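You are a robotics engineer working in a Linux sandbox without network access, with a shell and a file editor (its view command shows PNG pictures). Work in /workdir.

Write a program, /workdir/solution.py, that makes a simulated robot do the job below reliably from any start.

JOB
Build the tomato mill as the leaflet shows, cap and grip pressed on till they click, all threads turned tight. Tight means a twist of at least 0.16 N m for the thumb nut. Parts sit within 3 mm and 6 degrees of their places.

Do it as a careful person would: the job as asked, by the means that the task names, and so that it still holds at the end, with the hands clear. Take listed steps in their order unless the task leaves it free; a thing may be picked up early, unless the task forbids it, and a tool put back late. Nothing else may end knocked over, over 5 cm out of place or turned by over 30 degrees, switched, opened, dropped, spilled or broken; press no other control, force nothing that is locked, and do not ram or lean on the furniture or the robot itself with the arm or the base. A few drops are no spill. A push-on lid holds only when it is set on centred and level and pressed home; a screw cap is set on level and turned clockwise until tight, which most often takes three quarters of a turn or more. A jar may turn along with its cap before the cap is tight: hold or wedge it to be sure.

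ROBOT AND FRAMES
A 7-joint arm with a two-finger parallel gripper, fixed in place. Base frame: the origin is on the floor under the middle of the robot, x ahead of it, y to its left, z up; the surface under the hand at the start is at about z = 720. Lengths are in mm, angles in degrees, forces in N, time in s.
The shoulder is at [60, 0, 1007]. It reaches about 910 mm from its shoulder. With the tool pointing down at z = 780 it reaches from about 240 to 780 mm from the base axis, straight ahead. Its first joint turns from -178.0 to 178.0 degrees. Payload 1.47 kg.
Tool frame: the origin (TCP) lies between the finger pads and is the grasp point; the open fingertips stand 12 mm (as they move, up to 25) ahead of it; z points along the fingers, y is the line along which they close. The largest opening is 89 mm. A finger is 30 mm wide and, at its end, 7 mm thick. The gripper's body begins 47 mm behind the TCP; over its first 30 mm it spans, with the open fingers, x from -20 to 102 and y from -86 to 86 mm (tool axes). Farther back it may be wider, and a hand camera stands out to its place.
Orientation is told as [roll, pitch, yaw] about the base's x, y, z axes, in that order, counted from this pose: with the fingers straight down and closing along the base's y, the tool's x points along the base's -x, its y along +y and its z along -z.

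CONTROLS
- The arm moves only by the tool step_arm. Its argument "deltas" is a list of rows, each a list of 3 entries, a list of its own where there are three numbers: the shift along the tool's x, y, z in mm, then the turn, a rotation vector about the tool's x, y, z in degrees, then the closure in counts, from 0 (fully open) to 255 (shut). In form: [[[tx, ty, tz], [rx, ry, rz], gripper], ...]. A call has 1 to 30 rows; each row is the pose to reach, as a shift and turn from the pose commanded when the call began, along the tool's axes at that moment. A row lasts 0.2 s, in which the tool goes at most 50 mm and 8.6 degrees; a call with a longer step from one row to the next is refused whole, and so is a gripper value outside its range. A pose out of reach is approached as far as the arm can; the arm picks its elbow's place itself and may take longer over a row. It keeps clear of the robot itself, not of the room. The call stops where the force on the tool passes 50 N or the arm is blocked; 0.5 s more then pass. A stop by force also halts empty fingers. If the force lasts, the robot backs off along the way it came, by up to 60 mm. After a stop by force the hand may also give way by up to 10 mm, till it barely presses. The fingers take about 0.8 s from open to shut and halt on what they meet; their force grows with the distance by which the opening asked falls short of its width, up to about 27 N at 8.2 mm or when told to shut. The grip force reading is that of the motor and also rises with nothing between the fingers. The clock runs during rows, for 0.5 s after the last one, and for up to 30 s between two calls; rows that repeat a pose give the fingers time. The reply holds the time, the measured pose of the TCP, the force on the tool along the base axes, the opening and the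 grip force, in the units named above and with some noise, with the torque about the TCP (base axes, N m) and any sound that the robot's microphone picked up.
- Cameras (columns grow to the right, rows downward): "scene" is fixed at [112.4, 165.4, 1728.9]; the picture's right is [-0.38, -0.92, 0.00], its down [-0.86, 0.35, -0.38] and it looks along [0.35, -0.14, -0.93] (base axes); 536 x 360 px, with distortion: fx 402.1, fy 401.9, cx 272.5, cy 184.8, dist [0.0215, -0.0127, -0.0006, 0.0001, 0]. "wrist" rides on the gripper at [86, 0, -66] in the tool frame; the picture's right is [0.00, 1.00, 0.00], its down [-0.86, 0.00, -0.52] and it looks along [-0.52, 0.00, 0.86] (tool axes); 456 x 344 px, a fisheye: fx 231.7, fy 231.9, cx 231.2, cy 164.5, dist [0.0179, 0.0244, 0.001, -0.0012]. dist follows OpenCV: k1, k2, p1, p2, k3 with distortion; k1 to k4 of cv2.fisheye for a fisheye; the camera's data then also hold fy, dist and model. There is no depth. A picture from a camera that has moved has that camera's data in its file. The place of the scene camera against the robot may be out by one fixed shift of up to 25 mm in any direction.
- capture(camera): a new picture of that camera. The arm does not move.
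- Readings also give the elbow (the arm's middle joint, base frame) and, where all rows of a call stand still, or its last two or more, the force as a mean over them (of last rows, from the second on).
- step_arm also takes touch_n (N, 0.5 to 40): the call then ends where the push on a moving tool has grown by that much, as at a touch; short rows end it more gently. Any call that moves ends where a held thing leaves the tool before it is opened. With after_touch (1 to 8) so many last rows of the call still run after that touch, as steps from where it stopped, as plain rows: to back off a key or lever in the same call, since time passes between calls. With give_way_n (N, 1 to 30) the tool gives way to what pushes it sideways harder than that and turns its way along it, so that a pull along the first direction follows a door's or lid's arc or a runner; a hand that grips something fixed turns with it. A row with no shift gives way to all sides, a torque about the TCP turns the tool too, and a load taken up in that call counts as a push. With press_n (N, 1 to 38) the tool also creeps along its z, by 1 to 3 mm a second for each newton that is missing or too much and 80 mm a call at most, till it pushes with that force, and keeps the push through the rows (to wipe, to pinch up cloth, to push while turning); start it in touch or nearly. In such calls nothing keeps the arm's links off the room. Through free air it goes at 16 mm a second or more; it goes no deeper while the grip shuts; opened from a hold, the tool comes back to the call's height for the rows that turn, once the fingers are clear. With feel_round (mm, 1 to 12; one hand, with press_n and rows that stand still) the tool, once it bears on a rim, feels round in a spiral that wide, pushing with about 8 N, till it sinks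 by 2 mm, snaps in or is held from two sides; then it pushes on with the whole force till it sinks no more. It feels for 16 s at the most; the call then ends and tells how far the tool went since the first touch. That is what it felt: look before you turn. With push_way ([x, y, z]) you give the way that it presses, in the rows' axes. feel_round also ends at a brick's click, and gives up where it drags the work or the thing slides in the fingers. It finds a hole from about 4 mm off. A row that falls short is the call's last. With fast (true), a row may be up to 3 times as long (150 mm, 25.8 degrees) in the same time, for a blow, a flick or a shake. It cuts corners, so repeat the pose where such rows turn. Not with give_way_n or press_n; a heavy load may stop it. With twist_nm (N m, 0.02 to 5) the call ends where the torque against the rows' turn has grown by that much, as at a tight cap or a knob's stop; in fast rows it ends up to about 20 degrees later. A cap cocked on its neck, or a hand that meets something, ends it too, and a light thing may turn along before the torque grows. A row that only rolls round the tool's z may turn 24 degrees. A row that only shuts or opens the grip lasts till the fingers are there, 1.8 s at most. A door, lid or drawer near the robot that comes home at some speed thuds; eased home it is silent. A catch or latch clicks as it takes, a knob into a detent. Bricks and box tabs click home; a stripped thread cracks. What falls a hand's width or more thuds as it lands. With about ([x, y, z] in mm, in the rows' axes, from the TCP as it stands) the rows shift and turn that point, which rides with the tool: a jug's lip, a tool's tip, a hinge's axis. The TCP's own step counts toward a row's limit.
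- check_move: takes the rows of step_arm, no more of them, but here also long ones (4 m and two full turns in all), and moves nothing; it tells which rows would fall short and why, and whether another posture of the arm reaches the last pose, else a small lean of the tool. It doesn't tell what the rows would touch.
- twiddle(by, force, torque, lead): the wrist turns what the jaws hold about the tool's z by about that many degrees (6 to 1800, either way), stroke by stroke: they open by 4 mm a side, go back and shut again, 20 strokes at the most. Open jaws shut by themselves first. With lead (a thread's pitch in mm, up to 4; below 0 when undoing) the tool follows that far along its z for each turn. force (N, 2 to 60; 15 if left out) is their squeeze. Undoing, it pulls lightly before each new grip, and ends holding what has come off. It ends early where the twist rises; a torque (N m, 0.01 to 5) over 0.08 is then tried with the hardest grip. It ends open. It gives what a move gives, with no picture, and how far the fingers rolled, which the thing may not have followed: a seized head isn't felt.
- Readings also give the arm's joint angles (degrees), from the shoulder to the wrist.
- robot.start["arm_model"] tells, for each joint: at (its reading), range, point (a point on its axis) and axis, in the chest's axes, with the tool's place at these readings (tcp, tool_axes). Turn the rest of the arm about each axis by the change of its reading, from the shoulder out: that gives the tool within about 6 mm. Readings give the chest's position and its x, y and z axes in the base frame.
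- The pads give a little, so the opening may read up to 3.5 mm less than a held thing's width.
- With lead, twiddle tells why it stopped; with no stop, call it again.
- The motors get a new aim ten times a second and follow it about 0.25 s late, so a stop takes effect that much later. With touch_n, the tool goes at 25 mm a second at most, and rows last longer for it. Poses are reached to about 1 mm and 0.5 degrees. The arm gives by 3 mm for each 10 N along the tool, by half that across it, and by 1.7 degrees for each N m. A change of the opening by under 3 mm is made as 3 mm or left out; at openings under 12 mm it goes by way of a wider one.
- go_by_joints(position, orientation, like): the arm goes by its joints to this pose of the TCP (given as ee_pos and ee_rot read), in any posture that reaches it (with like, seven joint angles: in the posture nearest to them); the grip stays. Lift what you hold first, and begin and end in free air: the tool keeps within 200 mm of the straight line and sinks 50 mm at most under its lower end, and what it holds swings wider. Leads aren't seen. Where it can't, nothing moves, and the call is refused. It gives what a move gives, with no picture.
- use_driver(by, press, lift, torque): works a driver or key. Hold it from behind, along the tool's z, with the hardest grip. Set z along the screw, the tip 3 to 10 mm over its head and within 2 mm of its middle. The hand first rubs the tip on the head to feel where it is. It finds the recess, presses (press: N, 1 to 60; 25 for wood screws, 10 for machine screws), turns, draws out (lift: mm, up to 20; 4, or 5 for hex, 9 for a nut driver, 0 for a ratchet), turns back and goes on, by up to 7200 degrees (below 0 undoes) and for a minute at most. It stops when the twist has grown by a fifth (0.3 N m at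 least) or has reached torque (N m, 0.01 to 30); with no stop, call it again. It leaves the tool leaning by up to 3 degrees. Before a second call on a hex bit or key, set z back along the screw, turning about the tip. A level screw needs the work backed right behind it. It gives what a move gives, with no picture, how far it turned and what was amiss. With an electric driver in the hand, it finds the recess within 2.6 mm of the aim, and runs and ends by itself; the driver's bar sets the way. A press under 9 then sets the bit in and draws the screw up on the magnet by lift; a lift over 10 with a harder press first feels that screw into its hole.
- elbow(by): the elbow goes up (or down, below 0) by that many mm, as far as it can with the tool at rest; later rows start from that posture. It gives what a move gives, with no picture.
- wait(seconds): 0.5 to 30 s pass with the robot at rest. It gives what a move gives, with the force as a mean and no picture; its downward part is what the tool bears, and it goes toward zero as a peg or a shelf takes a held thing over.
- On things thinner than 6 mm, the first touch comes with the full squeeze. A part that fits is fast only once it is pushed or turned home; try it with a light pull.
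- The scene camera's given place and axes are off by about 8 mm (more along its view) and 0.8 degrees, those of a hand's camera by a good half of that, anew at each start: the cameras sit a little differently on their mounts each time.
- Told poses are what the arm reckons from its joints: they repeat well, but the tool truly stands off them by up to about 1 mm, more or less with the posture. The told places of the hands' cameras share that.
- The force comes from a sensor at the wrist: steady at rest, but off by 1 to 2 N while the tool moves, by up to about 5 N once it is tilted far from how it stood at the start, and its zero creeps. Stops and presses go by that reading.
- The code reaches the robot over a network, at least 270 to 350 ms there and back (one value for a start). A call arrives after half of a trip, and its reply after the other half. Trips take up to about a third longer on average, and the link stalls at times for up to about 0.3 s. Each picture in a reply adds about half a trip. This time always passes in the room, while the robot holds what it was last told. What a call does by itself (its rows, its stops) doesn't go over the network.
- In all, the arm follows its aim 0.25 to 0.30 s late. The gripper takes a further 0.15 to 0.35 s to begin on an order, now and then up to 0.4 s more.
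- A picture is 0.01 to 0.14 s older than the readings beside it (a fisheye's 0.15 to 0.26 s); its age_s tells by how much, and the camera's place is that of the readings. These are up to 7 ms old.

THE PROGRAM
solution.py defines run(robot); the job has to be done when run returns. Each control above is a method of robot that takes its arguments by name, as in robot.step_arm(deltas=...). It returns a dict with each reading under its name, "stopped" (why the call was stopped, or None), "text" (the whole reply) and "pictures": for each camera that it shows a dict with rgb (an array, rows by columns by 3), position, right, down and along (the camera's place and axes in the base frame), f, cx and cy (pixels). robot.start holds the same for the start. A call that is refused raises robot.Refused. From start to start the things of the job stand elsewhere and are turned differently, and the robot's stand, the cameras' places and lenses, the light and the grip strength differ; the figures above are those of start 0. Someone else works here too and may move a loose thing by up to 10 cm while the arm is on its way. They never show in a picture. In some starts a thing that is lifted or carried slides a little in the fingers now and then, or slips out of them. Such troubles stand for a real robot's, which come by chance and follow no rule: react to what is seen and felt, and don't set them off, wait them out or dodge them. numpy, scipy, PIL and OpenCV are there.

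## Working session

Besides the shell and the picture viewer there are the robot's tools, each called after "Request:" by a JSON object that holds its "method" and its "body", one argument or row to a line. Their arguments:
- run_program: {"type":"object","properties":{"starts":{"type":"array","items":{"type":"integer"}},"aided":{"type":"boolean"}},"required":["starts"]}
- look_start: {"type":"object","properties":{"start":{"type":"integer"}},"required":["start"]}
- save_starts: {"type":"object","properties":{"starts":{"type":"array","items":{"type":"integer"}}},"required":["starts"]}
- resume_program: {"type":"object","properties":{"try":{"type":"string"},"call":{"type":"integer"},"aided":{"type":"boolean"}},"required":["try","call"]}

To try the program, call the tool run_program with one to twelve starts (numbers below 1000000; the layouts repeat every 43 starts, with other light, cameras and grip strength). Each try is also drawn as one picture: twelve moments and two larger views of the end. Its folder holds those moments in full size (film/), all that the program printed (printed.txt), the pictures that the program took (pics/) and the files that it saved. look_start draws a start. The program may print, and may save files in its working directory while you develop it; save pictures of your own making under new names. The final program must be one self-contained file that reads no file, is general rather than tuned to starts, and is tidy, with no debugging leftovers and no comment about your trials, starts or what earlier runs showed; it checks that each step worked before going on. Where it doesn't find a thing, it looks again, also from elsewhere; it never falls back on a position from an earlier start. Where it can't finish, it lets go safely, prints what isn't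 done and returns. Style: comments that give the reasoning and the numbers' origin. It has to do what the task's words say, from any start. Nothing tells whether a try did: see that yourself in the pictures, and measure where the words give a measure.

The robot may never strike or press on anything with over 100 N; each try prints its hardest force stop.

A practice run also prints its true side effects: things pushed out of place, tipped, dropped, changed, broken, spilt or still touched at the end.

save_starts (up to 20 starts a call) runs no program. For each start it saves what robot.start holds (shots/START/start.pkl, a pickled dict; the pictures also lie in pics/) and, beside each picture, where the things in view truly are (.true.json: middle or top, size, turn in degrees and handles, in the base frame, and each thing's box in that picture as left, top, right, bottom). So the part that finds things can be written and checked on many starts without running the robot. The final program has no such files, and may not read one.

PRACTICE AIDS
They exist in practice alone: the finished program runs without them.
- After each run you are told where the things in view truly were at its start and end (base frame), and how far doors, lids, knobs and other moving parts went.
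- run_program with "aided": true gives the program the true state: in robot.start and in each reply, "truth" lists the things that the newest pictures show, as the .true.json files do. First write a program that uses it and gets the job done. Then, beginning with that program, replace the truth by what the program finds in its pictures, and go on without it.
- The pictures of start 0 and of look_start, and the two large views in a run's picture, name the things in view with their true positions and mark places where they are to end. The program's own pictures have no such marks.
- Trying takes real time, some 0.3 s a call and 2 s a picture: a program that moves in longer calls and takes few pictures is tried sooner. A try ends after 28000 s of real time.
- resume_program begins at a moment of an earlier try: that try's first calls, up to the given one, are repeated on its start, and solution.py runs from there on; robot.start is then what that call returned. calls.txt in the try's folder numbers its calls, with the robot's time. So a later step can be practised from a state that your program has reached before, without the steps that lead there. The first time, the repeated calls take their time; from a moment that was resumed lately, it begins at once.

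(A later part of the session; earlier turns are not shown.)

```bash
cd /workdir; ls; ls dev dev/src; wc -l dev/src/*.py; ls runs
```

```text
dev
pics
runs
shots
solution.py
start0
v
dev:
base0.py
c1.py
c2.py
c3.py
cache_0.pkl
cache_10.pkl
cache_14.pkl
cache_15.pkl
cache_19.pkl
cache_2.pkl
cache_22.pkl
cache_26.pkl
cache_27.pkl
cache_33.pkl
cache_36.pkl
cache_38.pkl
cache_39.pkl
cache_4.pkl
cache_5.pkl
common.py
d1.py
d2.py
d3.py
d4.py
d5.py
d6.py
dbg.py
e1.py
e2.py
hooks.py
keep.pkl
m1.pkl
m1.py
m2.py
m3.py
meas.py
mk.py
o1.txt
o2.txt
p1.py
shapes0.py
src
viz.py

dev/src:
10_geom.py
20_solids.py
30_parts.py
40_hand.py
50_view.py
60_grasp.py
70_work.py
80_build.py
  100 dev/src/10_geom.py
  149 dev/src/20_solids.py
   66 dev/src/30_parts.py
  147 dev/src/40_hand.py
  317 dev/src/50_view.py
  155 dev/src/60_grasp.py
  156 dev/src/70_work.py
  130 dev/src/80_build.py
 1220 total
004_start4
005_start0
006_start0
007_start7
008_start42
009_start26
009_start36
009_start39
010_start0
010_start10
010_start14
010_start15
010_start19
010_start2
010_start22
010_start27
010_start33
010_start38
010_start4
010_start5
011_start0
011_start2
```

```bash
cd /workdir/dev/src; cat 00_*.py 10_geom.py 20_solids.py 30_parts.py 2>/dev/null
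```

```text
import functools
import itertools
from typing import NamedTuple

import cv2
import numpy as np
from scipy.spatial import KDTree
from scipy.spatial.transform import Rotation

X, Y, Z = np.eye(3)
DOWN = np.diag([-1.0, 1.0, -1.0])   # the tool's axes at roll = pitch = yaw = 0


class Trouble(Exception):
    """A step did not work out; the caller may try it again."""


# ---------------------------------------------------------------- geometry

def norm(v):
    return np.linalg.norm(v, axis=-1)


def unit(v):
    v = np.asarray(v, float)
    return v / np.maximum(norm(v), 1e-12)[..., None]


def turn(vector):
    """Rotation matrix of a rotation vector in degrees."""
    return cv2.Rodrigues(np.radians(np.asarray(vector, float)))[0]


def turn_of(matrix):
    return Rotation.from_matrix(matrix).as_rotvec(degrees=True)


def angle_between(a, b):
    return np.degrees(np.arctan2(norm(np.cross(a, b)), np.dot(a, b)))


def swing(a, b):
    """The smallest rotation that takes direction a to direction b."""
    axis = np.cross(a, b)
    if norm(axis) < 1e-9:
        axis = np.cross(a, X if abs(a[0]) < 0.9 else Y)
    return turn(unit(axis) * angle_between(a, b))


def heading(v):
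    return np.degrees(np.arctan2(v[1], v[0]))


def wrap(angle, period=360.0):
    return (angle + period / 2) % period - period / 2


class Pose:
    """A rigid placement; a @ b chains two, a(points) places points."""

    def __init__(self, p=(0, 0, 0), R=None):
        self.p = np.array(p, float)
        self.R = np.eye(3) if R is None else np.array(R, float)

    def __matmul__(self, other):
        return Pose(self(other.p), self.R @ other.R)

    def __call__(self, points):
        return np.asarray(points, float) @ self.R.T + self.p

    def local(self, points):
        return (np.asarray(points, float) - self.p) @ self.R

    def inverse(self):
        return Pose(-self.p @ self.R, self.R.T)

    def shifted(self, shift):
        return Pose(self.p + shift, self.R)

    def turned(self, R, about=None):
        about = self.p if about is None else about
        return Pose(about + R @ (self.p - about), R @ self.R)

    @property
    def axis(self):
        return self.R[:, 2]

    @property
    def tilt(self):
        return angle_between(self.axis, Z)

    @property
    def yaw(self):
        return heading((swing(self.axis, Z) @ self.R)[:, 0])


def upright(p, yaw=0.0):
    return Pose(p, turn(Z * yaw))


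# ---------------------------------------------------------------- solids
# Each solid tells the signed distance of points from it, and its edges as seen
# from an eye: curves, each as (points, tangents), sampled about `step` mm apart.

def line(a, b, step):
    a, b = np.asarray(a, float), np.asarray(b, float)
    n = max(1, round(norm(b - a) / step))
    return a + np.outer((np.arange(n) + 0.5) / n, b - a), np.tile(unit(b - a), (n, 1))


class Box:
    def __init__(self, x, y, z):
        low, high = np.array([x, y, z], float).T
        self.middle, self.half = (low + high) / 2, np.abs(high - low) / 2

    def distance(self, points):
        q = np.abs(points - self.middle) - self.half
        return norm(np.maximum(q, 0)) + np.minimum(q.max(-1), 0)

    def edges(self, eye, step):
        for k, signs in itertools.product(range(3), itertools.product((-1, 1), repeat=2)):
            ends = [self.middle + self.half * np.insert(signs, k, s) for s in (-1, 1)]
            yield line(*ends, step)


class Lathe:
    """The outline [(radius, z), ...], a closed polygon, spun round a line along z."""

    def __init__(self, outline, x=0.0):
        self.outline = np.array(outline, float)
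        self.origin = X * x
        self.middle = self.origin + Z * (self.outline[:, 1].min() + self.outline[:, 1].max()) / 2
        self.half = np.array([self.outline[:, 0].max()] * 2 + [np.ptp(self.outline[:, 1]) / 2])
        self.sides = [(a, b) for a, b in zip(self.outline, np.roll(self.outline, -1, 0)) if a[0] or b[0]]

    def distance(self, points):
        r, z = np.hypot(points[..., 0] - self.origin[0], points[..., 1]), points[..., 2]
        square, inside = np.full(r.shape, np.inf), np.zeros(r.shape, bool)
        for (r0, z0), (r1, z1) in self.sides:
            dr, dz, u, v = r1 - r0, z1 - z0, r - r0, z - z0
            t = np.clip((u * dr + v * dz) / (dr * dr + dz * dz), 0, 1)
            square = np.minimum(square, (u - t * dr) ** 2 + (v - t * dz) ** 2)
            if dz:
                inside ^= ((z0 > z) != (z1 > z)) & (u < v * dr / dz)
        return np.where(inside, -1, 1) * np.sqrt(square)

    def edges(self, eye, step):
        eye = eye - self.origin
        for r, z in self.outline[self.outline[:, 0] > 0]:
            a = np.linspace(0, 2 * np.pi, max(12, 4 * round(1.6 * r / step)), endpoint=False)
            yield (self.origin + np.c_[r * np.cos(a), r * np.sin(a), z + 0 * a],
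                   np.c_[-np.sin(a), np.cos(a), 0 * a])
        for (r0, z0), (r1, z1) in self.sides:
            # A cone's outline lies where its surface is tangent to the line of sight.
            if abs(z1 - z0) > 2.5:
                cosine = (r0 + (r1 - r0) * (eye[2] - z0) / (z1 - z0)) / max(norm(eye[:2]), 1e-6)
                for side in (-1, 1) if abs(cosine) < 1 else ():
                    a = np.arctan2(eye[1], eye[0]) + side * np.arccos(cosine)
                    out = np.array([np.cos(a), np.sin(a), 0])
                    yield line(self.origin + out * r0 + Z * z0, self.origin + out * r1 + Z * z1, step)


def rod(radius, bottom, top, x=0.0):
    return Lathe([(0, bottom), (radius, bottom), (radius, top), (0, top)], x)


class Blade:
    """The paddle's blade: a 2 mm sheet that winds from one azimuth and height to another."""

    def __init__(self, radius, start, end, low, high):
        self.radius, self.start, self.span = radius, np.radians(start), np.radians(end - start)
        self.low, self.rise = low, high - low
        self.middle, self.half = Z * (low + high) / 2, np.array([radius, radius, abs(self.rise) / 2 + 2])

    def at(self, share, r):
        a = self.start + share * self.span
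        return np.stack([r * np.cos(a), r * np.sin(a), self.low + share * self.rise], -1)

    def distance(self, points):
        r = np.hypot(points[..., 0], points[..., 1])
        a = np.arctan2(points[..., 1], points[..., 0])
        share = np.clip(0.5 + wrap(a - self.start - self.span / 2, 2 * np.pi) / self.span, 0, 1)
        return norm(points + Z - self.at(share, np.minimum(r, self.radius))) - 1

    def edges(self, eye, step):
        share = np.linspace(0, 1, round(abs(self.span) * self.radius / step))
        rim = self.at(share, self.radius)
        yield rim, unit(np.gradient(rim, axis=0))
        for end in np.array([0.0, 1.0]):
            yield line(self.at(end, 12), self.at(end, self.radius), step)


class Shape:
    """The union of some solids, less some holes."""

    def __init__(self, solids, holes=()):
        self.solids, self.holes = list(solids), list(holes)
        low = np.min([s.middle - s.half for s in solids], axis=0)
        high = np.max([s.middle + s.half for s in solids], axis=0)
        self.box = Box(*zip(low, high))
        self.middle, self.radius = self.box.middle, norm(self.box.half)

    def distance(self, points):
        d = np.min([s.distance(points) for s in self.solids], axis=0)
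        for hole in self.holes:
            d = np.maximum(d, -hole.distance(points))
        return d

    def edges(self, eye, step):
        curves = [c for s in self.solids + self.holes for c in s.edges(eye, step)]
        points, tangents = (np.vstack(c) for c in zip(*curves))
        on_surface = np.abs(self.distance(points)) < 0.45
        return points[on_surface], tangents[on_surface]

    @functools.cache
    def skin(self, step):
        """Points spread over the surface, about `step` mm apart."""
        axes = [np.arange(m - h - step / 2, m + h + step, step) for m, h in zip(self.middle, self.box.half)]
        grid = np.stack(np.meshgrid(*axes), -1).reshape(-1, 3)
        grid = grid[np.abs(self.distance(grid)) < 0.6 * step]
        slope = np.stack([self.distance(grid + e) - self.distance(grid - e) for e in 0.1 * np.eye(3)], -1)
        grid -= unit(slope) * self.distance(grid)[:, None]
        return np.vstack([grid, self.edges(self.middle, step)[0]])

    def coat(self):
        """Surface points well away from the edges, where a picture shows the thing's own colour."""
        step = max(2.0, self.radius / 12)
        points = self.skin(step)
        away = KDTree(self.edges(self.middle, step / 2)[0]).query(points)[0]
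        return points[away > min(step, np.percentile(away, 75))]

    def blocks(self, starts, ends, margin=0.0):
        """Which of these straight lines pass through the shape (grown by margin)?"""
        starts, ends = np.broadcast_arrays(starts, ends)
        length, way = norm(ends - starts), unit(ends - starts)
        with np.errstate(divide='ignore', invalid='ignore'):
            cuts = [(self.middle + s * (self.box.half + max(margin, 0) + 0.5) - starts) / way for s in (-1, 1)]
        t = np.maximum(np.nanmax(np.minimum(*cuts), axis=1), 0)
        last = np.minimum(np.nanmin(np.maximum(*cuts), axis=1), length)
        hit, live = np.zeros(len(t), bool), np.flatnonzero(t < last)
        while len(live):
            d = self.distance(starts[live] + way[live] * t[live, None]) - margin
            hit[live] = d < 0
            t[live] += np.maximum(d, 0.8)
            live = live[(d >= 0) & (t[live] < last[live])]
        return hit


# ---------------------------------------------------------------- the kit
# Sizes (mm) are those of the parts, measured in close pictures. Each part's
# origin is under its middle as it stands in the mill, z up.

TABLE = 720.0     # the surface under the hand
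BOARD = 730.0     # the top of the two boards on which the parts are laid out
POST = 92.0       # the posts stand this far to either side of the mill's axis


def post(x):
    return Lathe([(0, 10), (9, 10), (9, 117), (4, 117), (4, 174.5), (3, 176.5), (0, 176.5)], x)


def tube(bore, radius, height):
    return Shape([Lathe([(bore, 0), (radius, 0), (radius, height), (bore, height)])])


SHAPES = {
    'stand': Shape([Box((-110, 110), (-70, 70), (0, 10)), post(-POST), post(POST),
                    Lathe([(43, 10), (47, 10), (47, 14.5), (43, 14.5)])]),
    'bowl': Shape([Lathe([(0, 0), (39, 0), (52, 25), (57, 51), (54.5, 51), (49.5, 25), (35, 3), (0, 3)])]),
    'hopper': Shape([Lathe([(43, 0), (53, 0), (53, 3), (69.5, 56), (66, 56), (49.5, 3), (43, 3)]),
                     Box((68, 106), (-13, 13), (50, 65.6)), Box((-106, -68), (-13, 13), (50, 65.6))],
                    [rod(4.6, 49.8, 65.8, x) for x in (-POST, POST)]),
    'sieve': Shape([Lathe([(0, 0), (48.5, 0), (48.5, 3), (6, 3), (6, 22.5), (0, 22.5)])]),
    'paddle': Shape([Lathe([(6.5, 0), (11, 0), (11, 26), (5, 26), (5, 101), (0, 101), (0, 21), (6.5, 21)]),
                     Box((-3.2, 3.2), (-3.2, 3.2), (101, 115)), rod(2.6, 115, 124.6), Blade(44, 0, 330, 30.5, 3.5)]),
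    'weight': tube(5.4, 20, 16),
    'sleeve': tube(4.5, 10, 20),
    'bar': Shape([Box((-106, 106), (-15, 15), (0, 10))],
                 [rod(4.6, -0.2, 10.2, -POST), rod(4.6, -0.2, 10.2, POST), rod(8.5, -0.2, 10.2)]),
    'bush': Shape([Lathe([(5.3, 0), (8, 0), (8, 10), (13, 10), (13, 20), (5.3, 20)])]),
    'nut': Shape([Lathe([(4.2, 0), (8.3, 0), (8.3, 4), (14, 4), (14, 15), (4.2, 15)])]),
    'crank': Shape([Box((-10, 10), (-10, 10), (0, 12.4)), Box((10, 68), (-7.8, 7.8), (0.3, 8.2)), rod(4, 8.2, 33.4, 60)],
                   [Box((-3.55, 3.55), (-3.55, 3.55), (-0.2, 12.6))]),
    'cap': Shape([Lathe([(3, 0), (9.4, 0), (9.4, 12.8), (6.5, 16), (0, 16), (0, 10), (3, 10)])]),
    'grip': Shape([Lathe([(4.1, 0), (11, 0), (11, 35), (8, 38), (0, 38), (0, 27), (4.1, 27)])]),
    'board': Shape([Box((-135, 135), (-160, 160), (0, 10))]),
    'leaflet': Shape([Box((-210, 210), (0, 297), (-3, 0))]),
}

SMALL = ('weight', 'sleeve', 'bush', 'nut', 'cap', 'grip')    # round, and can lie any way up
REVERSIBLE = ('weight', 'sleeve', 'bar')                      # the same either way up
# After this turn about the vertical a thing at rest looks the same again; the others are round.
PERIOD = {'stand': 180, 'hopper': 180, 'bar': 180, 'board': 180, 'grip': 180, 'paddle': 360, 'crank': 360, 'leaflet': 360}
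# Ways to lie, where the footprint depends on it; the leaflet leans at 63 degrees.
RESTS = {'grip': [turn(Y * 90), turn(Y * 0)], 'crank': [turn(X * a) for a in (0, 90)], 'leaflet': [turn(X * 63)]}
# Height over the table of what shows of a thing from above; 20 for the small parts.
SEEN_AT = {'stand': 10, 'board': 10, 'sieve': 12, 'hopper': 50, 'bowl': 50, 'paddle': 28}


class Thing:
    def __init__(self, kind, pose):
        self.kind, self.shape, self.pose = kind, SHAPES[kind], pose

    @property
    def middle(self):
        return self.pose(self.shape.middle)

    def distance(self, points, within=60.0):
        """Least distance of these points from the thing, or `within` if that is less."""
        local = self.pose.local(points)
        local = local[(np.abs(local - self.shape.middle) < self.shape.box.half + within).all(1)]
        return self.shape.distance(local).min(initial=within)
```

```bash
cd /workdir/dev/src; cat 40_hand.py 50_view.py
```

```text
# ---------------------------------------------------------------- hand and arm

WIDEST = 88.8   # opening at 0 counts; it falls about evenly to nothing at 255


def tip_reach(width):
    """How far the fingertips stand ahead of the TCP: they swing on links of 55 mm."""
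    return np.sqrt(55.0 ** 2 - (width / 2 - 8.9) ** 2) - 30.3


def pads(width):
    tip = tip_reach(width)
    return [Box((-15, 15), (s * width / 2, s * (width / 2 + 7)), (tip - 38, tip)) for s in (-1, 1)]


@functools.cache
def hand_shape(width):
    """Pads, fingers, knuckles, outer links and housing, in the tool frame."""
    tip, half, boxes = tip_reach(width), width / 2, pads(width)
    link = tip - 62 - 0.22 * width
    for s in (-1, 1):
        boxes += [Box((-9, 9), (s * (half + 7), s * (half + 13)), (tip - 45, tip - 10)),
                  Box((-16, 16), (s * (half + 2), s * (half + 22)), (tip - 58, tip - 39)),
                  Box((-16, 16), (s * min(half + 2, 18), s * (half + 22)), (-50, min(tip - 52, -46))),
                  Box((-8, 8), (s * (half + 20), s * (half + 34)), (link - 15, (tip - 48 + link) / 2)),
                  Box((-8, 8), (s * (half + 30), s * (54 + 0.4 * width)), (link - 22, link + 3))]
    return Shape(boxes + [Box((-23, 23), (-54, 54), (-75, -47)), Box((-30, 30), (-54, 54), (-115, -75)),
                          Box((-40, 40), (-54, 54), (-290, -115))])


@functools.cache
def hand_points(width):
    """Points over the hand and its camera, dense enough that an 8 mm rod cannot hide between them."""
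    camera = [Box((70, 110), (-13, 13), (-98, -60)), Box((30, 80), (-6, 6), (-130, -90))]
    points = []
    for box in hand_shape(width).solids + camera:
        step = 5.0 if box.half.max() < 25 else 7.5 if box.half.max() < 60 else 12.0
        grid = np.stack(np.meshgrid(*[np.linspace(-1, 1, int(np.ceil(2 * h / step)) + 1) for h in box.half]), -1)
        grid = grid.reshape(-1, 3)
        points.append(box.middle + box.half * grid[np.abs(grid).max(1) > 0.999])
    return np.vstack(points)


class Kinematics:
    """Forward and inverse kinematics from the arm model that the robot gives."""

    def __init__(self, start):
        model = start['arm_model']
        chest = Pose(start['chest position'], np.array(start['chest axes']).T)
        self.at, self.range = np.array(model['at']), np.array(model['range'])
        self.points, self.axes = chest(model['point']), unit(np.array(model['axis']) @ chest.R.T)
        self.tool = chest @ Pose(model['tcp'], Rotation.from_matrix(np.array(model['tool_axes']).T).as_matrix())
        self.shoulder = self.points[1]

    def forward(self, q):
        """The tool's pose, and a point on each joint's axis with that axis."""
        R, p, points, axes = np.eye(3), np.zeros(3), [], []
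        for point, axis, angle in zip(self.points, self.axes, q - self.at):
            points.append(R @ point + p)
            axes.append(R @ axis)
            R = R @ turn(axis * angle)
            p = points[-1] - R @ point
        return Pose(p, R) @ self.tool, np.array(points), np.array(axes)

    def inverse(self, pose, seed=None):
        """Joint angles with the elbow up and in the arm's plane, well inside the limits; or None."""
        if norm(pose(-247 * Z) - self.shoulder) > 725:    # 247 mm back to the wrist; 649 + 76 mm of arm
            return None
        azimuth = heading(pose(-200 * Z) - self.shoulder)
        if seed is None:
            out = np.degrees(np.arctan2(pose.axis @ turn(Z * azimuth)[:, 0], -pose.axis[2]))
            yaw = Pose(R=pose.R @ DOWN).yaw
            seed = [azimuth, 15, 0, 110, 0, 55 - out, 180 - (yaw - azimuth) % 360]
        q = np.array(seed, float)
        ease = np.array([1, 1, 0.3, 1, 0.7, 1, 1])      # the third joint is to move least
        for _ in range(40):
            tool, points, axes = self.forward(q)
            error = np.r_[pose.p - tool.p, 200 * cv2.Rodrigues(pose.R @ tool.R.T)[0].ravel()]
            if norm(error) < 0.1:
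                q[6] = wrap(q[6]) if abs(q[6]) > 180 else q[6]
                inside = (q > self.range[:, 0] + 8).all() and (q < self.range[:, 1] - 8).all()
                return q if inside and 22 < q[3] < 166 and abs(q[2]) < 45 and abs(q[4]) < 115 else None
            J = np.hstack([np.cross(axes, tool.p - points), 200 * axes]).T * ease
            move = np.degrees(ease * (J.T @ np.linalg.solve(J @ J.T + 25 * np.eye(6), error)))
            q += move * min(1, 25 / np.abs(move).max())
        return None

    def forearm(self, q):
        """Points on the middle line of forearm and wrist, which are about 60 mm thick around it."""
        points = self.forward(q)[1]
        return np.vstack([np.linspace(points[3], points[4], 8), points[6:]])


def between(a, b, share):
    return Pose(a.p + (b.p - a.p) * share, a.R @ turn(turn_of(a.R.T @ b.R) * share))


class Arm:
    """The robot's controls in base-frame poses, with its latest readings."""

    def __init__(self, robot):
        self.robot, self.counts = robot, 0
        self.kinematics = Kinematics(robot.start)
        self.read(robot.start)

    def read(self, reply):
        self.reply, self.stopped, self.text = reply, reply.get('stopped'), reply['text']
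        self.pose = Pose(reply['ee_pos'], Rotation.from_euler('xyz', reply['ee_rot'], degrees=True).as_matrix() @ DOWN)
        self.q, self.width = np.array(reply['joint angles']), reply['grip_width']
        self.force, self.torque = np.array(reply['wrist_force']), np.array(reply['ft_torque'])
        return not self.stopped

    def rows(self, poses):
        steps = [self.pose.inverse() @ pose for pose in poses]
        return [[step.p.tolist(), turn_of(step.R).tolist(), self.counts] for step in steps]

    def step(self, poses, **options):
        """One call through these poses; True unless something stopped it."""
        return self.read(self.robot.step_arm(deltas=self.rows(poses), **options))

    def line(self, *goals, stride=40.0, **options):
        """Straight lines through the goals, at most `stride` mm a row."""
        poses = [self.pose]
        for goal in goals:
            start = poses[-1]
            rows = max(1, norm(goal.p - start.p) / stride, norm(turn_of(start.R.T @ goal.R)) / 7.5)
            poses += [between(start, goal, s) for s in np.linspace(0, 1, int(np.ceil(rows)) + 1)[1:]]
        return all(self.step(poses[k:k + 30], **options) for k in range(1, len(poses), 30))

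    def reach(self, goal):
        """Take out what a move has left between the tool and its goal."""
        for _ in range(2):
            if norm(goal.p - self.pose.p) > 0.25 or norm(turn_of(self.pose.R.T @ goal.R)) > 0.2:
                self.step([goal] * 2)

    def by_joints(self, pose, q):
        angles = Rotation.from_matrix(pose.R @ DOWN).as_euler('xyz', degrees=True)
        return self.read(self.robot.go_by_joints(position=pose.p.tolist(), orientation=angles.tolist(), like=q.tolist()))

    def jaws(self, width):
        self.counts = int(round(255 * np.clip(1 - width / WIDEST, 0, 1)))
        self.step([self.pose])

    def wait(self, seconds=0.5):
        self.read(self.robot.wait(seconds=seconds))


# ---------------------------------------------------------------- pictures

def tint(rgb):
    """log(red/green), log(blue/green) and log brightness: shade moves only the last."""
    r, g, b = np.moveaxis(np.log(rgb.astype(np.float32) + 4), -1, 0)
    return np.stack([r - g, b - g, (r + g + b) / 3], -1)


# Tints against white, as measured on the parts: the palest and the deepest hue,
# the scatter about the line between them, and the least and greatest brightness.
GREEN = (-0.28, -0.09), (-0.60, -0.17), 0.06, -1.8, 0.1
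RED = (0.70, 0.05), (1.90, 0.00), 0.16, -2.2, 0.2
STEEL = (-0.03, 0.05), (-0.09, 0.10), 0.04, -0.6, 0.7
COLOURS = {
    'stand': GREEN, 'bar': GREEN, 'hopper': RED, 'cap': RED, 'sieve': STEEL, 'paddle': STEEL, 'crank': STEEL,
    'bowl': ((0.00, -0.03), (0.03, -0.08), 0.03, -0.7, 0.5),
    'bush': ((0.00, 0.00), (0.02, -0.03), 0.04, -0.55, 0.7),
    'weight': ((-0.27, 0.32), (-0.95, 0.70), 0.09, -1.8, 0.3),
    'sleeve': ((0.44, -0.52), (0.85, -1.35), 0.11, -1.9, 0.3),
    'nut': ((0.08, -0.50), (0.26, -1.45), 0.10, -2.1, 0.5),
    'grip': ((0.19, -0.25), (0.26, -0.35), 0.05, -0.62, 0.3),
    'board': ((-0.08, 0.11), (-0.14, 0.18), 0.04, -1.3, -0.6),
    'leaflet': ((0.00, 0.00), (-0.01, 0.01), 0.08, -0.9, 0.2),
}


def sample(image, uv, how=cv2.INTER_LINEAR):
    grid = np.float32(uv).reshape(len(uv), -1, 2)
    return cv2.remap(image, grid, None, how).reshape(uv.shape[:-1] + image.shape[2:])


class Camera:
    """The wrist camera: its fisheye lens, its place on the hand, and what white looks like to it."""

    def __init__(self, picture, tool):
        self.focal, self.centre = np.array([picture['f'], picture['fy']]), np.array([picture['cx'], picture['cy']])
        self.dist, self.size = np.array(picture['dist'], float), np.array(picture['rgb'].shape[1::-1])
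        axes = Rotation.from_matrix(np.array([picture[k] for k in ('right', 'down', 'along')]).T).as_matrix()
        self.mount = tool.inverse() @ Pose(picture['position'], axes)
        self.white = np.zeros(3, np.float32)

    def project(self, local):
        off = np.maximum(np.hypot(local[..., 0], local[..., 1]), 1e-9)
        angle = np.arctan2(off, local[..., 2])
        scale = angle * np.polyval(np.r_[self.dist[::-1], 1], angle ** 2) / off
        return local[..., :2] * scale[..., None] * self.focal + self.centre

    def frames(self, uv, border=5):
        """Inside the picture? Its corners, beyond 1.1 radians from the middle, are black."""
        return (np.abs(uv - self.size / 2) < self.size / 2 - border).all(-1) & (norm((uv - self.centre) / self.focal) < 1.1)

    def balance(self, views):
        """White is the paper under the work: the brightest pixels, but for those that may be overexposed."""
        tints = np.vstack([view.tint[:200:3, ::3].reshape(-1, 3) for view in views])
        pale = tints[:, 2] - np.abs(tints[:, :2]).max(1)
        low, high = np.percentile(pale, (94, 97))
        self.white = np.median(tints[(pale >= low) & (pale <= high)], axis=0)


class View:
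    """A picture, with where the hand was and how far it was open."""

    def __init__(self, camera, rgb, tool, width):
        self.camera, self.tool, self.width = camera, tool, width
        self.lab = cv2.cvtColor(np.float32(rgb) / 255, cv2.COLOR_RGB2Lab) * np.float32([2.55, 1.5, 1.5])
        self.tint = tint(cv2.GaussianBlur(np.float32(rgb), (0, 0), 0.7))
        self.likeness = functools.cache(self.likeness)

    @property
    def pose(self):
        return self.tool @ self.camera.mount

    def project(self, points):
        return self.camera.project(self.pose.local(points))

    def likeness(self, colour):
        """For each pixel, 0 to 1: how well it matches the colour."""
        pale, deep, scatter, darkest, brightest = (np.float32(c) for c in colour)
        t = self.tint - self.camera.white
        hue, span = t[..., :2] - pale, deep - pale
        off = norm(hue - np.clip(hue @ span / (span @ span), 0, 1)[..., None] * span)
        lit = np.minimum(t[..., 2] - darkest, brightest - t[..., 2])
        return np.exp(-0.5 * (off / scatter) ** 2) * np.clip(0.5 + lit / 0.3, 0, 1)

    def free(self):
        """1 where the hand is not in the picture."""
        mask = np.ones(self.lab.shape[:2], np.float32)
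        for box in hand_shape(round(self.width)).solids[:-2]:
            corners = np.vstack([points for points, _ in box.edges(None, 6)])
            outline = self.camera.project(self.camera.mount.local(corners))
            cv2.fillConvexPoly(mask, cv2.convexHull(np.int32(outline)), 0)
        return cv2.erode(mask, np.ones((9, 9)))

    def sees(self, thing, local, others):
        """Which of these points of the thing are hidden neither by itself, the hand nor other things?"""
        points, eye = thing.pose(local), self.pose.p
        seen = self.camera.frames(self.project(points))
        starts = points + unit(eye - points)
        screens = [(thing.shape, thing.pose, -0.15), (hand_shape(round(self.width)), self.tool, 0.6)]
        screens += [(t.shape, t.pose, 0.3) for t in others if t is not thing]
        for shape, pose, margin in screens:
            if seen.any():
                seen[seen] = ~shape.blocks(pose.local(starts[seen]), pose.local(eye), margin)
        return seen

    def outline(self, thing, others):
        """The visible edges of the thing, in its own frame: points some 4 pixels apart, and tangents."""
        step = max(norm(thing.middle - self.pose.p) / 60, thing.shape.radius / 30)
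        points, tangents = thing.shape.edges(thing.pose.local(self.pose.p), step)
        seen = self.sees(thing, points, others)
        points, tangents = points[seen], tangents[seen]
        apart = np.unique(np.round(self.project(thing.pose(points)) / 2.5), axis=0, return_index=True)[1]
        return points[apart], tangents[apart]

    def match(self, thing, outline, reach):
        """Look across each edge point for the picture's edge, up to `reach` pixels off.

        Gives the points, how many pixels each edge lies off, how clear it is (0 to 1),
        and how many pixels a point would go that way per mm of shift.
        """
        points = thing.pose(outline[0])
        uv = self.project(points)
        slopes = np.stack([self.project(points + 0.1 * e) - uv for e in np.eye(3)], -1) / 0.1
        along = unit(np.einsum('nij,nj->ni', slopes, outline[1] @ thing.pose.R.T))
        across = along[:, ::-1] * [1, -1]
        offsets = np.arange(-reach - 2, reach + 2.1, 0.5)
        comb = uv[:, None] + across[:, None] * offsets[:, None]
        profile = sum(sample(self.lab, comb + k * along[:, None], cv2.INTER_CUBIC) for k in (-1, 0, 1)) / 3
        contrast = norm(profile[:, 2:] - profile[:, :-2])
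        before, here, after = contrast[:, 2:-4], contrast[:, 3:-3], contrast[:, 4:-2]
        merit = (here >= before) * (here > after) * np.sqrt(here) * np.exp(-(offsets[4:-4] / reach) ** 2)
        like = sample(self.likeness(COLOURS[thing.kind]), comb)
        merit *= 0.35 + np.maximum(like[:, :-8], like[:, 8:])     # the thing's own edge has its colour beside it
        best = np.arange(len(uv)), merit.argmax(1)
        a, b, c = before[best], here[best], after[best]
        off = offsets[4:-4][best[1]] + np.clip(0.25 * (a - c) / np.minimum(a - 2 * b + c, -1e-6), -0.5, 0.5)
        clear = np.clip((b - 3) / 10, 0, 1) * (merit[best] > 0)
        return points, off, clear, np.einsum('ni,nij->nj', across, slopes)


FLAT = (20, 20, 0.3, 0.2, 0.2, 20)     # how far a thing may be from where it is thought:
FREE = (20, 20, 20, 30, 30, 30)        # mm along x, y, z and degrees about them


def fit(groups, views, others, spread=FREE, reaches=(8, 5, 3, 2, 1.5), axes=None, about=None, calibrate=False):
    """Move each group of things, as one body, till its edges lie on those in the pictures.

    Robust Gauss-Newton, with a search that narrows from round to round. `spread` counts along
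    `axes` and about the point `about`. With `calibrate` the camera's mount is found too.
    """
    axes = np.eye(3) if axes is None else axes
    camera, count = views[0].camera, len(groups)
    stiffness = np.r_[np.tile(1 / np.square(spread), count), np.full(6, 0.01 if calibrate else 1e12)]
    gone, pivots = np.zeros(6 * count + 6), [(g[0].middle if about is None else about).copy() for g in groups]
    members = [(k, thing, view) for k, group in enumerate(groups) for thing in group for view in views]
    for n, reach in enumerate(reaches):
        if n % 2 == 0:
            outlines = [view.outline(thing, others) for _, thing, view in members]
        found = []
        for (k, thing, view), outline in zip(members, outlines):
            if len(outline[0]):
                points, off, clear, slope = view.match(thing, outline, reach)
                J, eye = np.zeros((len(off), len(gone))), view.pose
                J[:, -6:] = -np.c_[slope @ eye.R, np.radians(np.cross(points - eye.p, slope)) @ eye.R]
                J[:, 6 * k:6 * k + 6] = np.c_[slope @ axes, np.radians(np.cross(points - pivots[k], slope)) @ axes]
                found.append((J, off, clear))
        if not found:
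            return
        J, off, clear = (np.concatenate(f) for f in zip(*found))
        move = np.zeros(len(gone))
        for scale in np.geomspace(2 * reach, max(0.8, reach / 2), 6):
            weight = clear / (1 + ((off - J @ move) / scale) ** 2) ** 2
            move = np.linalg.solve((J.T * weight) @ J + np.diag(stiffness), (J.T * weight) @ off - stiffness * gone)
        gone += move
        camera.mount = camera.mount @ Pose(move[-6:-3], turn(move[-3:]))
        for group, pivot, (shift, spin) in zip(groups, pivots, move.reshape(-1, 2, 3) @ axes.T):
            for thing in group:
                thing.pose = thing.pose.turned(turn(spin), pivot).shifted(shift)
            pivot += shift


def agreement(thing, views, others):
    """0 to 1: how well the pictures bear out the thing's edges and its colour."""
    edges, colours = [np.zeros(5)], [np.zeros(1)]
    for view in views:
        outline = view.outline(thing, others)
        skin = thing.shape.coat[view.sees(thing, thing.shape.coat, others)]
        if len(outline[0]) and len(skin):
            _, off, clear, slope = view.match(thing, outline, 3)
            edges.append(clear * np.exp(-0.5 * (off / (0.8 + 0.3 * norm(slope))) ** 2))
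            colours.append(sample(view.likeness(COLOURS[thing.kind]), view.project(thing.pose(skin))))
    return np.concatenate(edges).mean() * np.sqrt(np.concatenate(colours).mean())


def footprint(thing, cell):
    """A filter for the thing's shape from above: it gives 1 where the colour fills it and no more."""
    skin = thing.pose(thing.shape.skin(cell)) - thing.middle
    band, size = round((5 + thing.shape.radius / 10) / cell), round(thing.shape.radius / cell)
    inside = np.zeros((2 * (size + band) + 3,) * 2, np.float32)
    if thing.kind == 'leaflet':     # it leans: only its foot is near the table
        skin = skin[skin[:, 2] < skin[:, 2].min() + 50]
    inside[tuple((np.round(skin[:, :2] / cell).astype(int) + len(inside) // 2).T)] = 1
    inside = cv2.morphologyEx(inside, cv2.MORPH_CLOSE, np.ones((3, 3)))
    around = cv2.dilate(inside, cv2.getStructuringElement(cv2.MORPH_ELLIPSE, (2 * band + 1,) * 2)) - inside
    if thing.kind == 'leaflet':
        around[:, round(skin[:, 1].max() / cell) + len(inside) // 2:] = 0
    return inside / inside.sum() - around / around.sum()


def sightings(kind, views, others, centre, radius, count):
    """The likeliest places for a thing: its colour is mapped onto the table and searched for its footprint."""
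    shape = SHAPES[kind]
    cell = np.clip(shape.radius / 22, 2, 6)
    side = np.arange(-radius - shape.radius, radius + shape.radius, cell)
    grid = np.stack(np.meshgrid(centre[0] + side, centre[1] + side, [TABLE + SEEN_AT.get(kind, 20)], indexing='ij'), -1)
    grid = grid[:, :, 0]
    total, weights = np.zeros(grid.shape[:2], np.float32), np.full(grid.shape[:2], 1e-6, np.float32)
    for view in views:
        uv = view.project(grid)
        weight = view.camera.frames(uv) * sample(view.free, uv) * (400 / norm(grid - view.pose.p)) ** 8
        total += weight * sample(view.likeness(COLOURS[kind]), uv)
        weights += weight
    colour, poses, answers = total / weights, [], []
    if kind == 'leaflet':       # unlike the plain paper on the table, it is a patchwork of white and print
        share = cv2.GaussianBlur(colour, (0, 0), 1.2)
        colour = 4 * share * (1 - share)
    for lean in RESTS.get(kind, [np.eye(3)]):
        mask = footprint(Thing(kind, Pose(R=lean)), cell)
        for yaw in range(0, PERIOD.get(kind, 1), 6 if shape.radius > 100 else 20):
            spin = cv2.getRotationMatrix2D((len(mask) // 2,) * 2, yaw, 1)
            answers.append(cv2.filter2D(colour, -1, cv2.warpAffine(mask, spin, mask.shape)))
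            poses.append(turn(Z * yaw) @ lean)
    answer = np.max(answers, axis=0) * (norm(grid[..., :2] - centre[:2]) < radius)
    for other in others:
        if other.kind not in ('stand', 'board') or other.kind == kind:
            answer[other.shape.box.distance(other.pose.local(grid)) < (15 if other.kind == 'leaflet' else 1)] = 0
    for _ in range(count):
        at = np.unravel_index(answer.argmax(), answer.shape)
        if answer[at] < 0.12:
            return
        R = poses[np.argmax([a[at] for a in answers])]
        yield rested(kind, R, grid[at], TABLE if kind in ('stand', 'board', 'leaflet') else BOARD), answer[at]
        answer[norm(grid - grid[at]) < 0.9 * shape.radius] = 0


def rested(kind, R, place, floor):
    """A thing turned by R, with its middle over `place` and its lowest point at `floor`."""
    shape = SHAPES[kind]
    return Thing(kind, Pose([*(place - R @ shape.middle)[:2], floor - (shape.skin(4) @ R[2]).min()], R))


def nearest(views, thing, count):
    """The views that show the thing from closest by."""
    shown = [v for v in views if v.camera.frames(uv := v.project(thing.middle[None]), 12)[0] and sample(v.free, uv)[0]]
    return sorted(shown or views, key=lambda v: norm(v.pose.p - thing.middle))[:count]


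def postures(thing):
    """Ways in which the thing might be turned where it is."""
    R = thing.pose.R
    yaw = turn(Z * heading(R[:, 2 if thing.kind in SMALL else 0]))
    if thing.kind == 'paddle':
        return [R @ turn(Z * a) for a in range(0, 360, 40)]
    if thing.kind == 'crank':
        return [R] + [yaw @ turn(Z * a) @ turn(X * b) for a in (0, 180) for b in (0, 90, -90)]
    if thing.kind in SMALL:
        leans = [(0, 0), (0, 180)] + [(a, 90) for a in range(0, 360, 45)] + [(a, 40) for a in range(0, 360, 60)]
        return [R, R @ turn(Y * 180)] + [yaw @ turn(Z * a) @ turn(Y * b) for a, b in leans]
    return [R]


def float_height(thing, others):
    """How far the thing is above the table, the boards or the stand's plate."""
    points = thing.pose(thing.shape.skin(4))
    floor = np.full(len(points), TABLE)
    for other in others:
        if other.kind in ('board', 'stand') and thing.kind not in ('board', 'stand', 'leaflet'):
            floor[(np.abs(other.pose.local(points)[:, :2]) < other.shape.box.half[:2] - 2).all(1)] = BOARD
    return (points[:, 2] - floor).min()


def settle(thing, views, others, rounds, spread=FREE, turns=postures, resting=True):
    """The pose near the thing's that the pictures bear out best, and its agreement with them.

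    A fit only finds the nearest match, so it starts from every posture, and in later
    rounds again from the best place so far and from small jolts of the best poses.
    """
    def guess(middle, R):
        return Thing(thing.kind, Pose(middle - R @ thing.shape.middle, R))

    random, ranked, others = np.random.default_rng(0), [], [t for t in others if t is not thing]
    jolt = np.minimum(np.array(spread) / 3, [3] * 3 + [200 / thing.shape.radius] * 3)
    for _ in range(rounds):
        best = ranked[0][0] if ranked else thing
        guesses = [guess(best.middle, R) for R in turns(best)]
        for (parent, _), _ in itertools.product(ranked[:2], range(3)):
            shift, spin = random.normal(0, jolt).reshape(2, 3)
            guesses.append(guess(parent.middle + shift, turn(spin) @ parent.pose.R))
        for one in guesses:
            fit([[one]], views, others, spread, (9, 6, 4, 3, 2))
            afloat = max(abs(float_height(one, others)) - 3, 0) if resting else 0
            ranked.append((one, agreement(one, views, others) / (1 + afloat / 12)))
        ranked.sort(key=lambda pair: -pair[1])
    return ranked[0]


def identify(kind, views, others, centre, radius):
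    """Things of this kind that the pictures may show round `centre`, each with its agreement, the likeliest first."""
    spread = FLAT if kind in ('stand', 'board', 'leaflet') else (20, 20, 10, 10, 10, 30)
    turns = postures if kind in ('paddle', 'crank', 'grip') else lambda thing: [thing.pose.R]
    found = []
    for thing, answer in sightings(kind, views, others, centre, radius, 6 if kind == 'grip' else 4):
        if found and answer < 0.6 * found[0][2]:
            break
        found.append((*settle(thing, nearest(views, thing, 3), others, 2, spread, turns), answer))
    return [entry[:2] for entry in sorted(found, key=lambda entry: -entry[1] * np.sqrt(entry[2]))]
```

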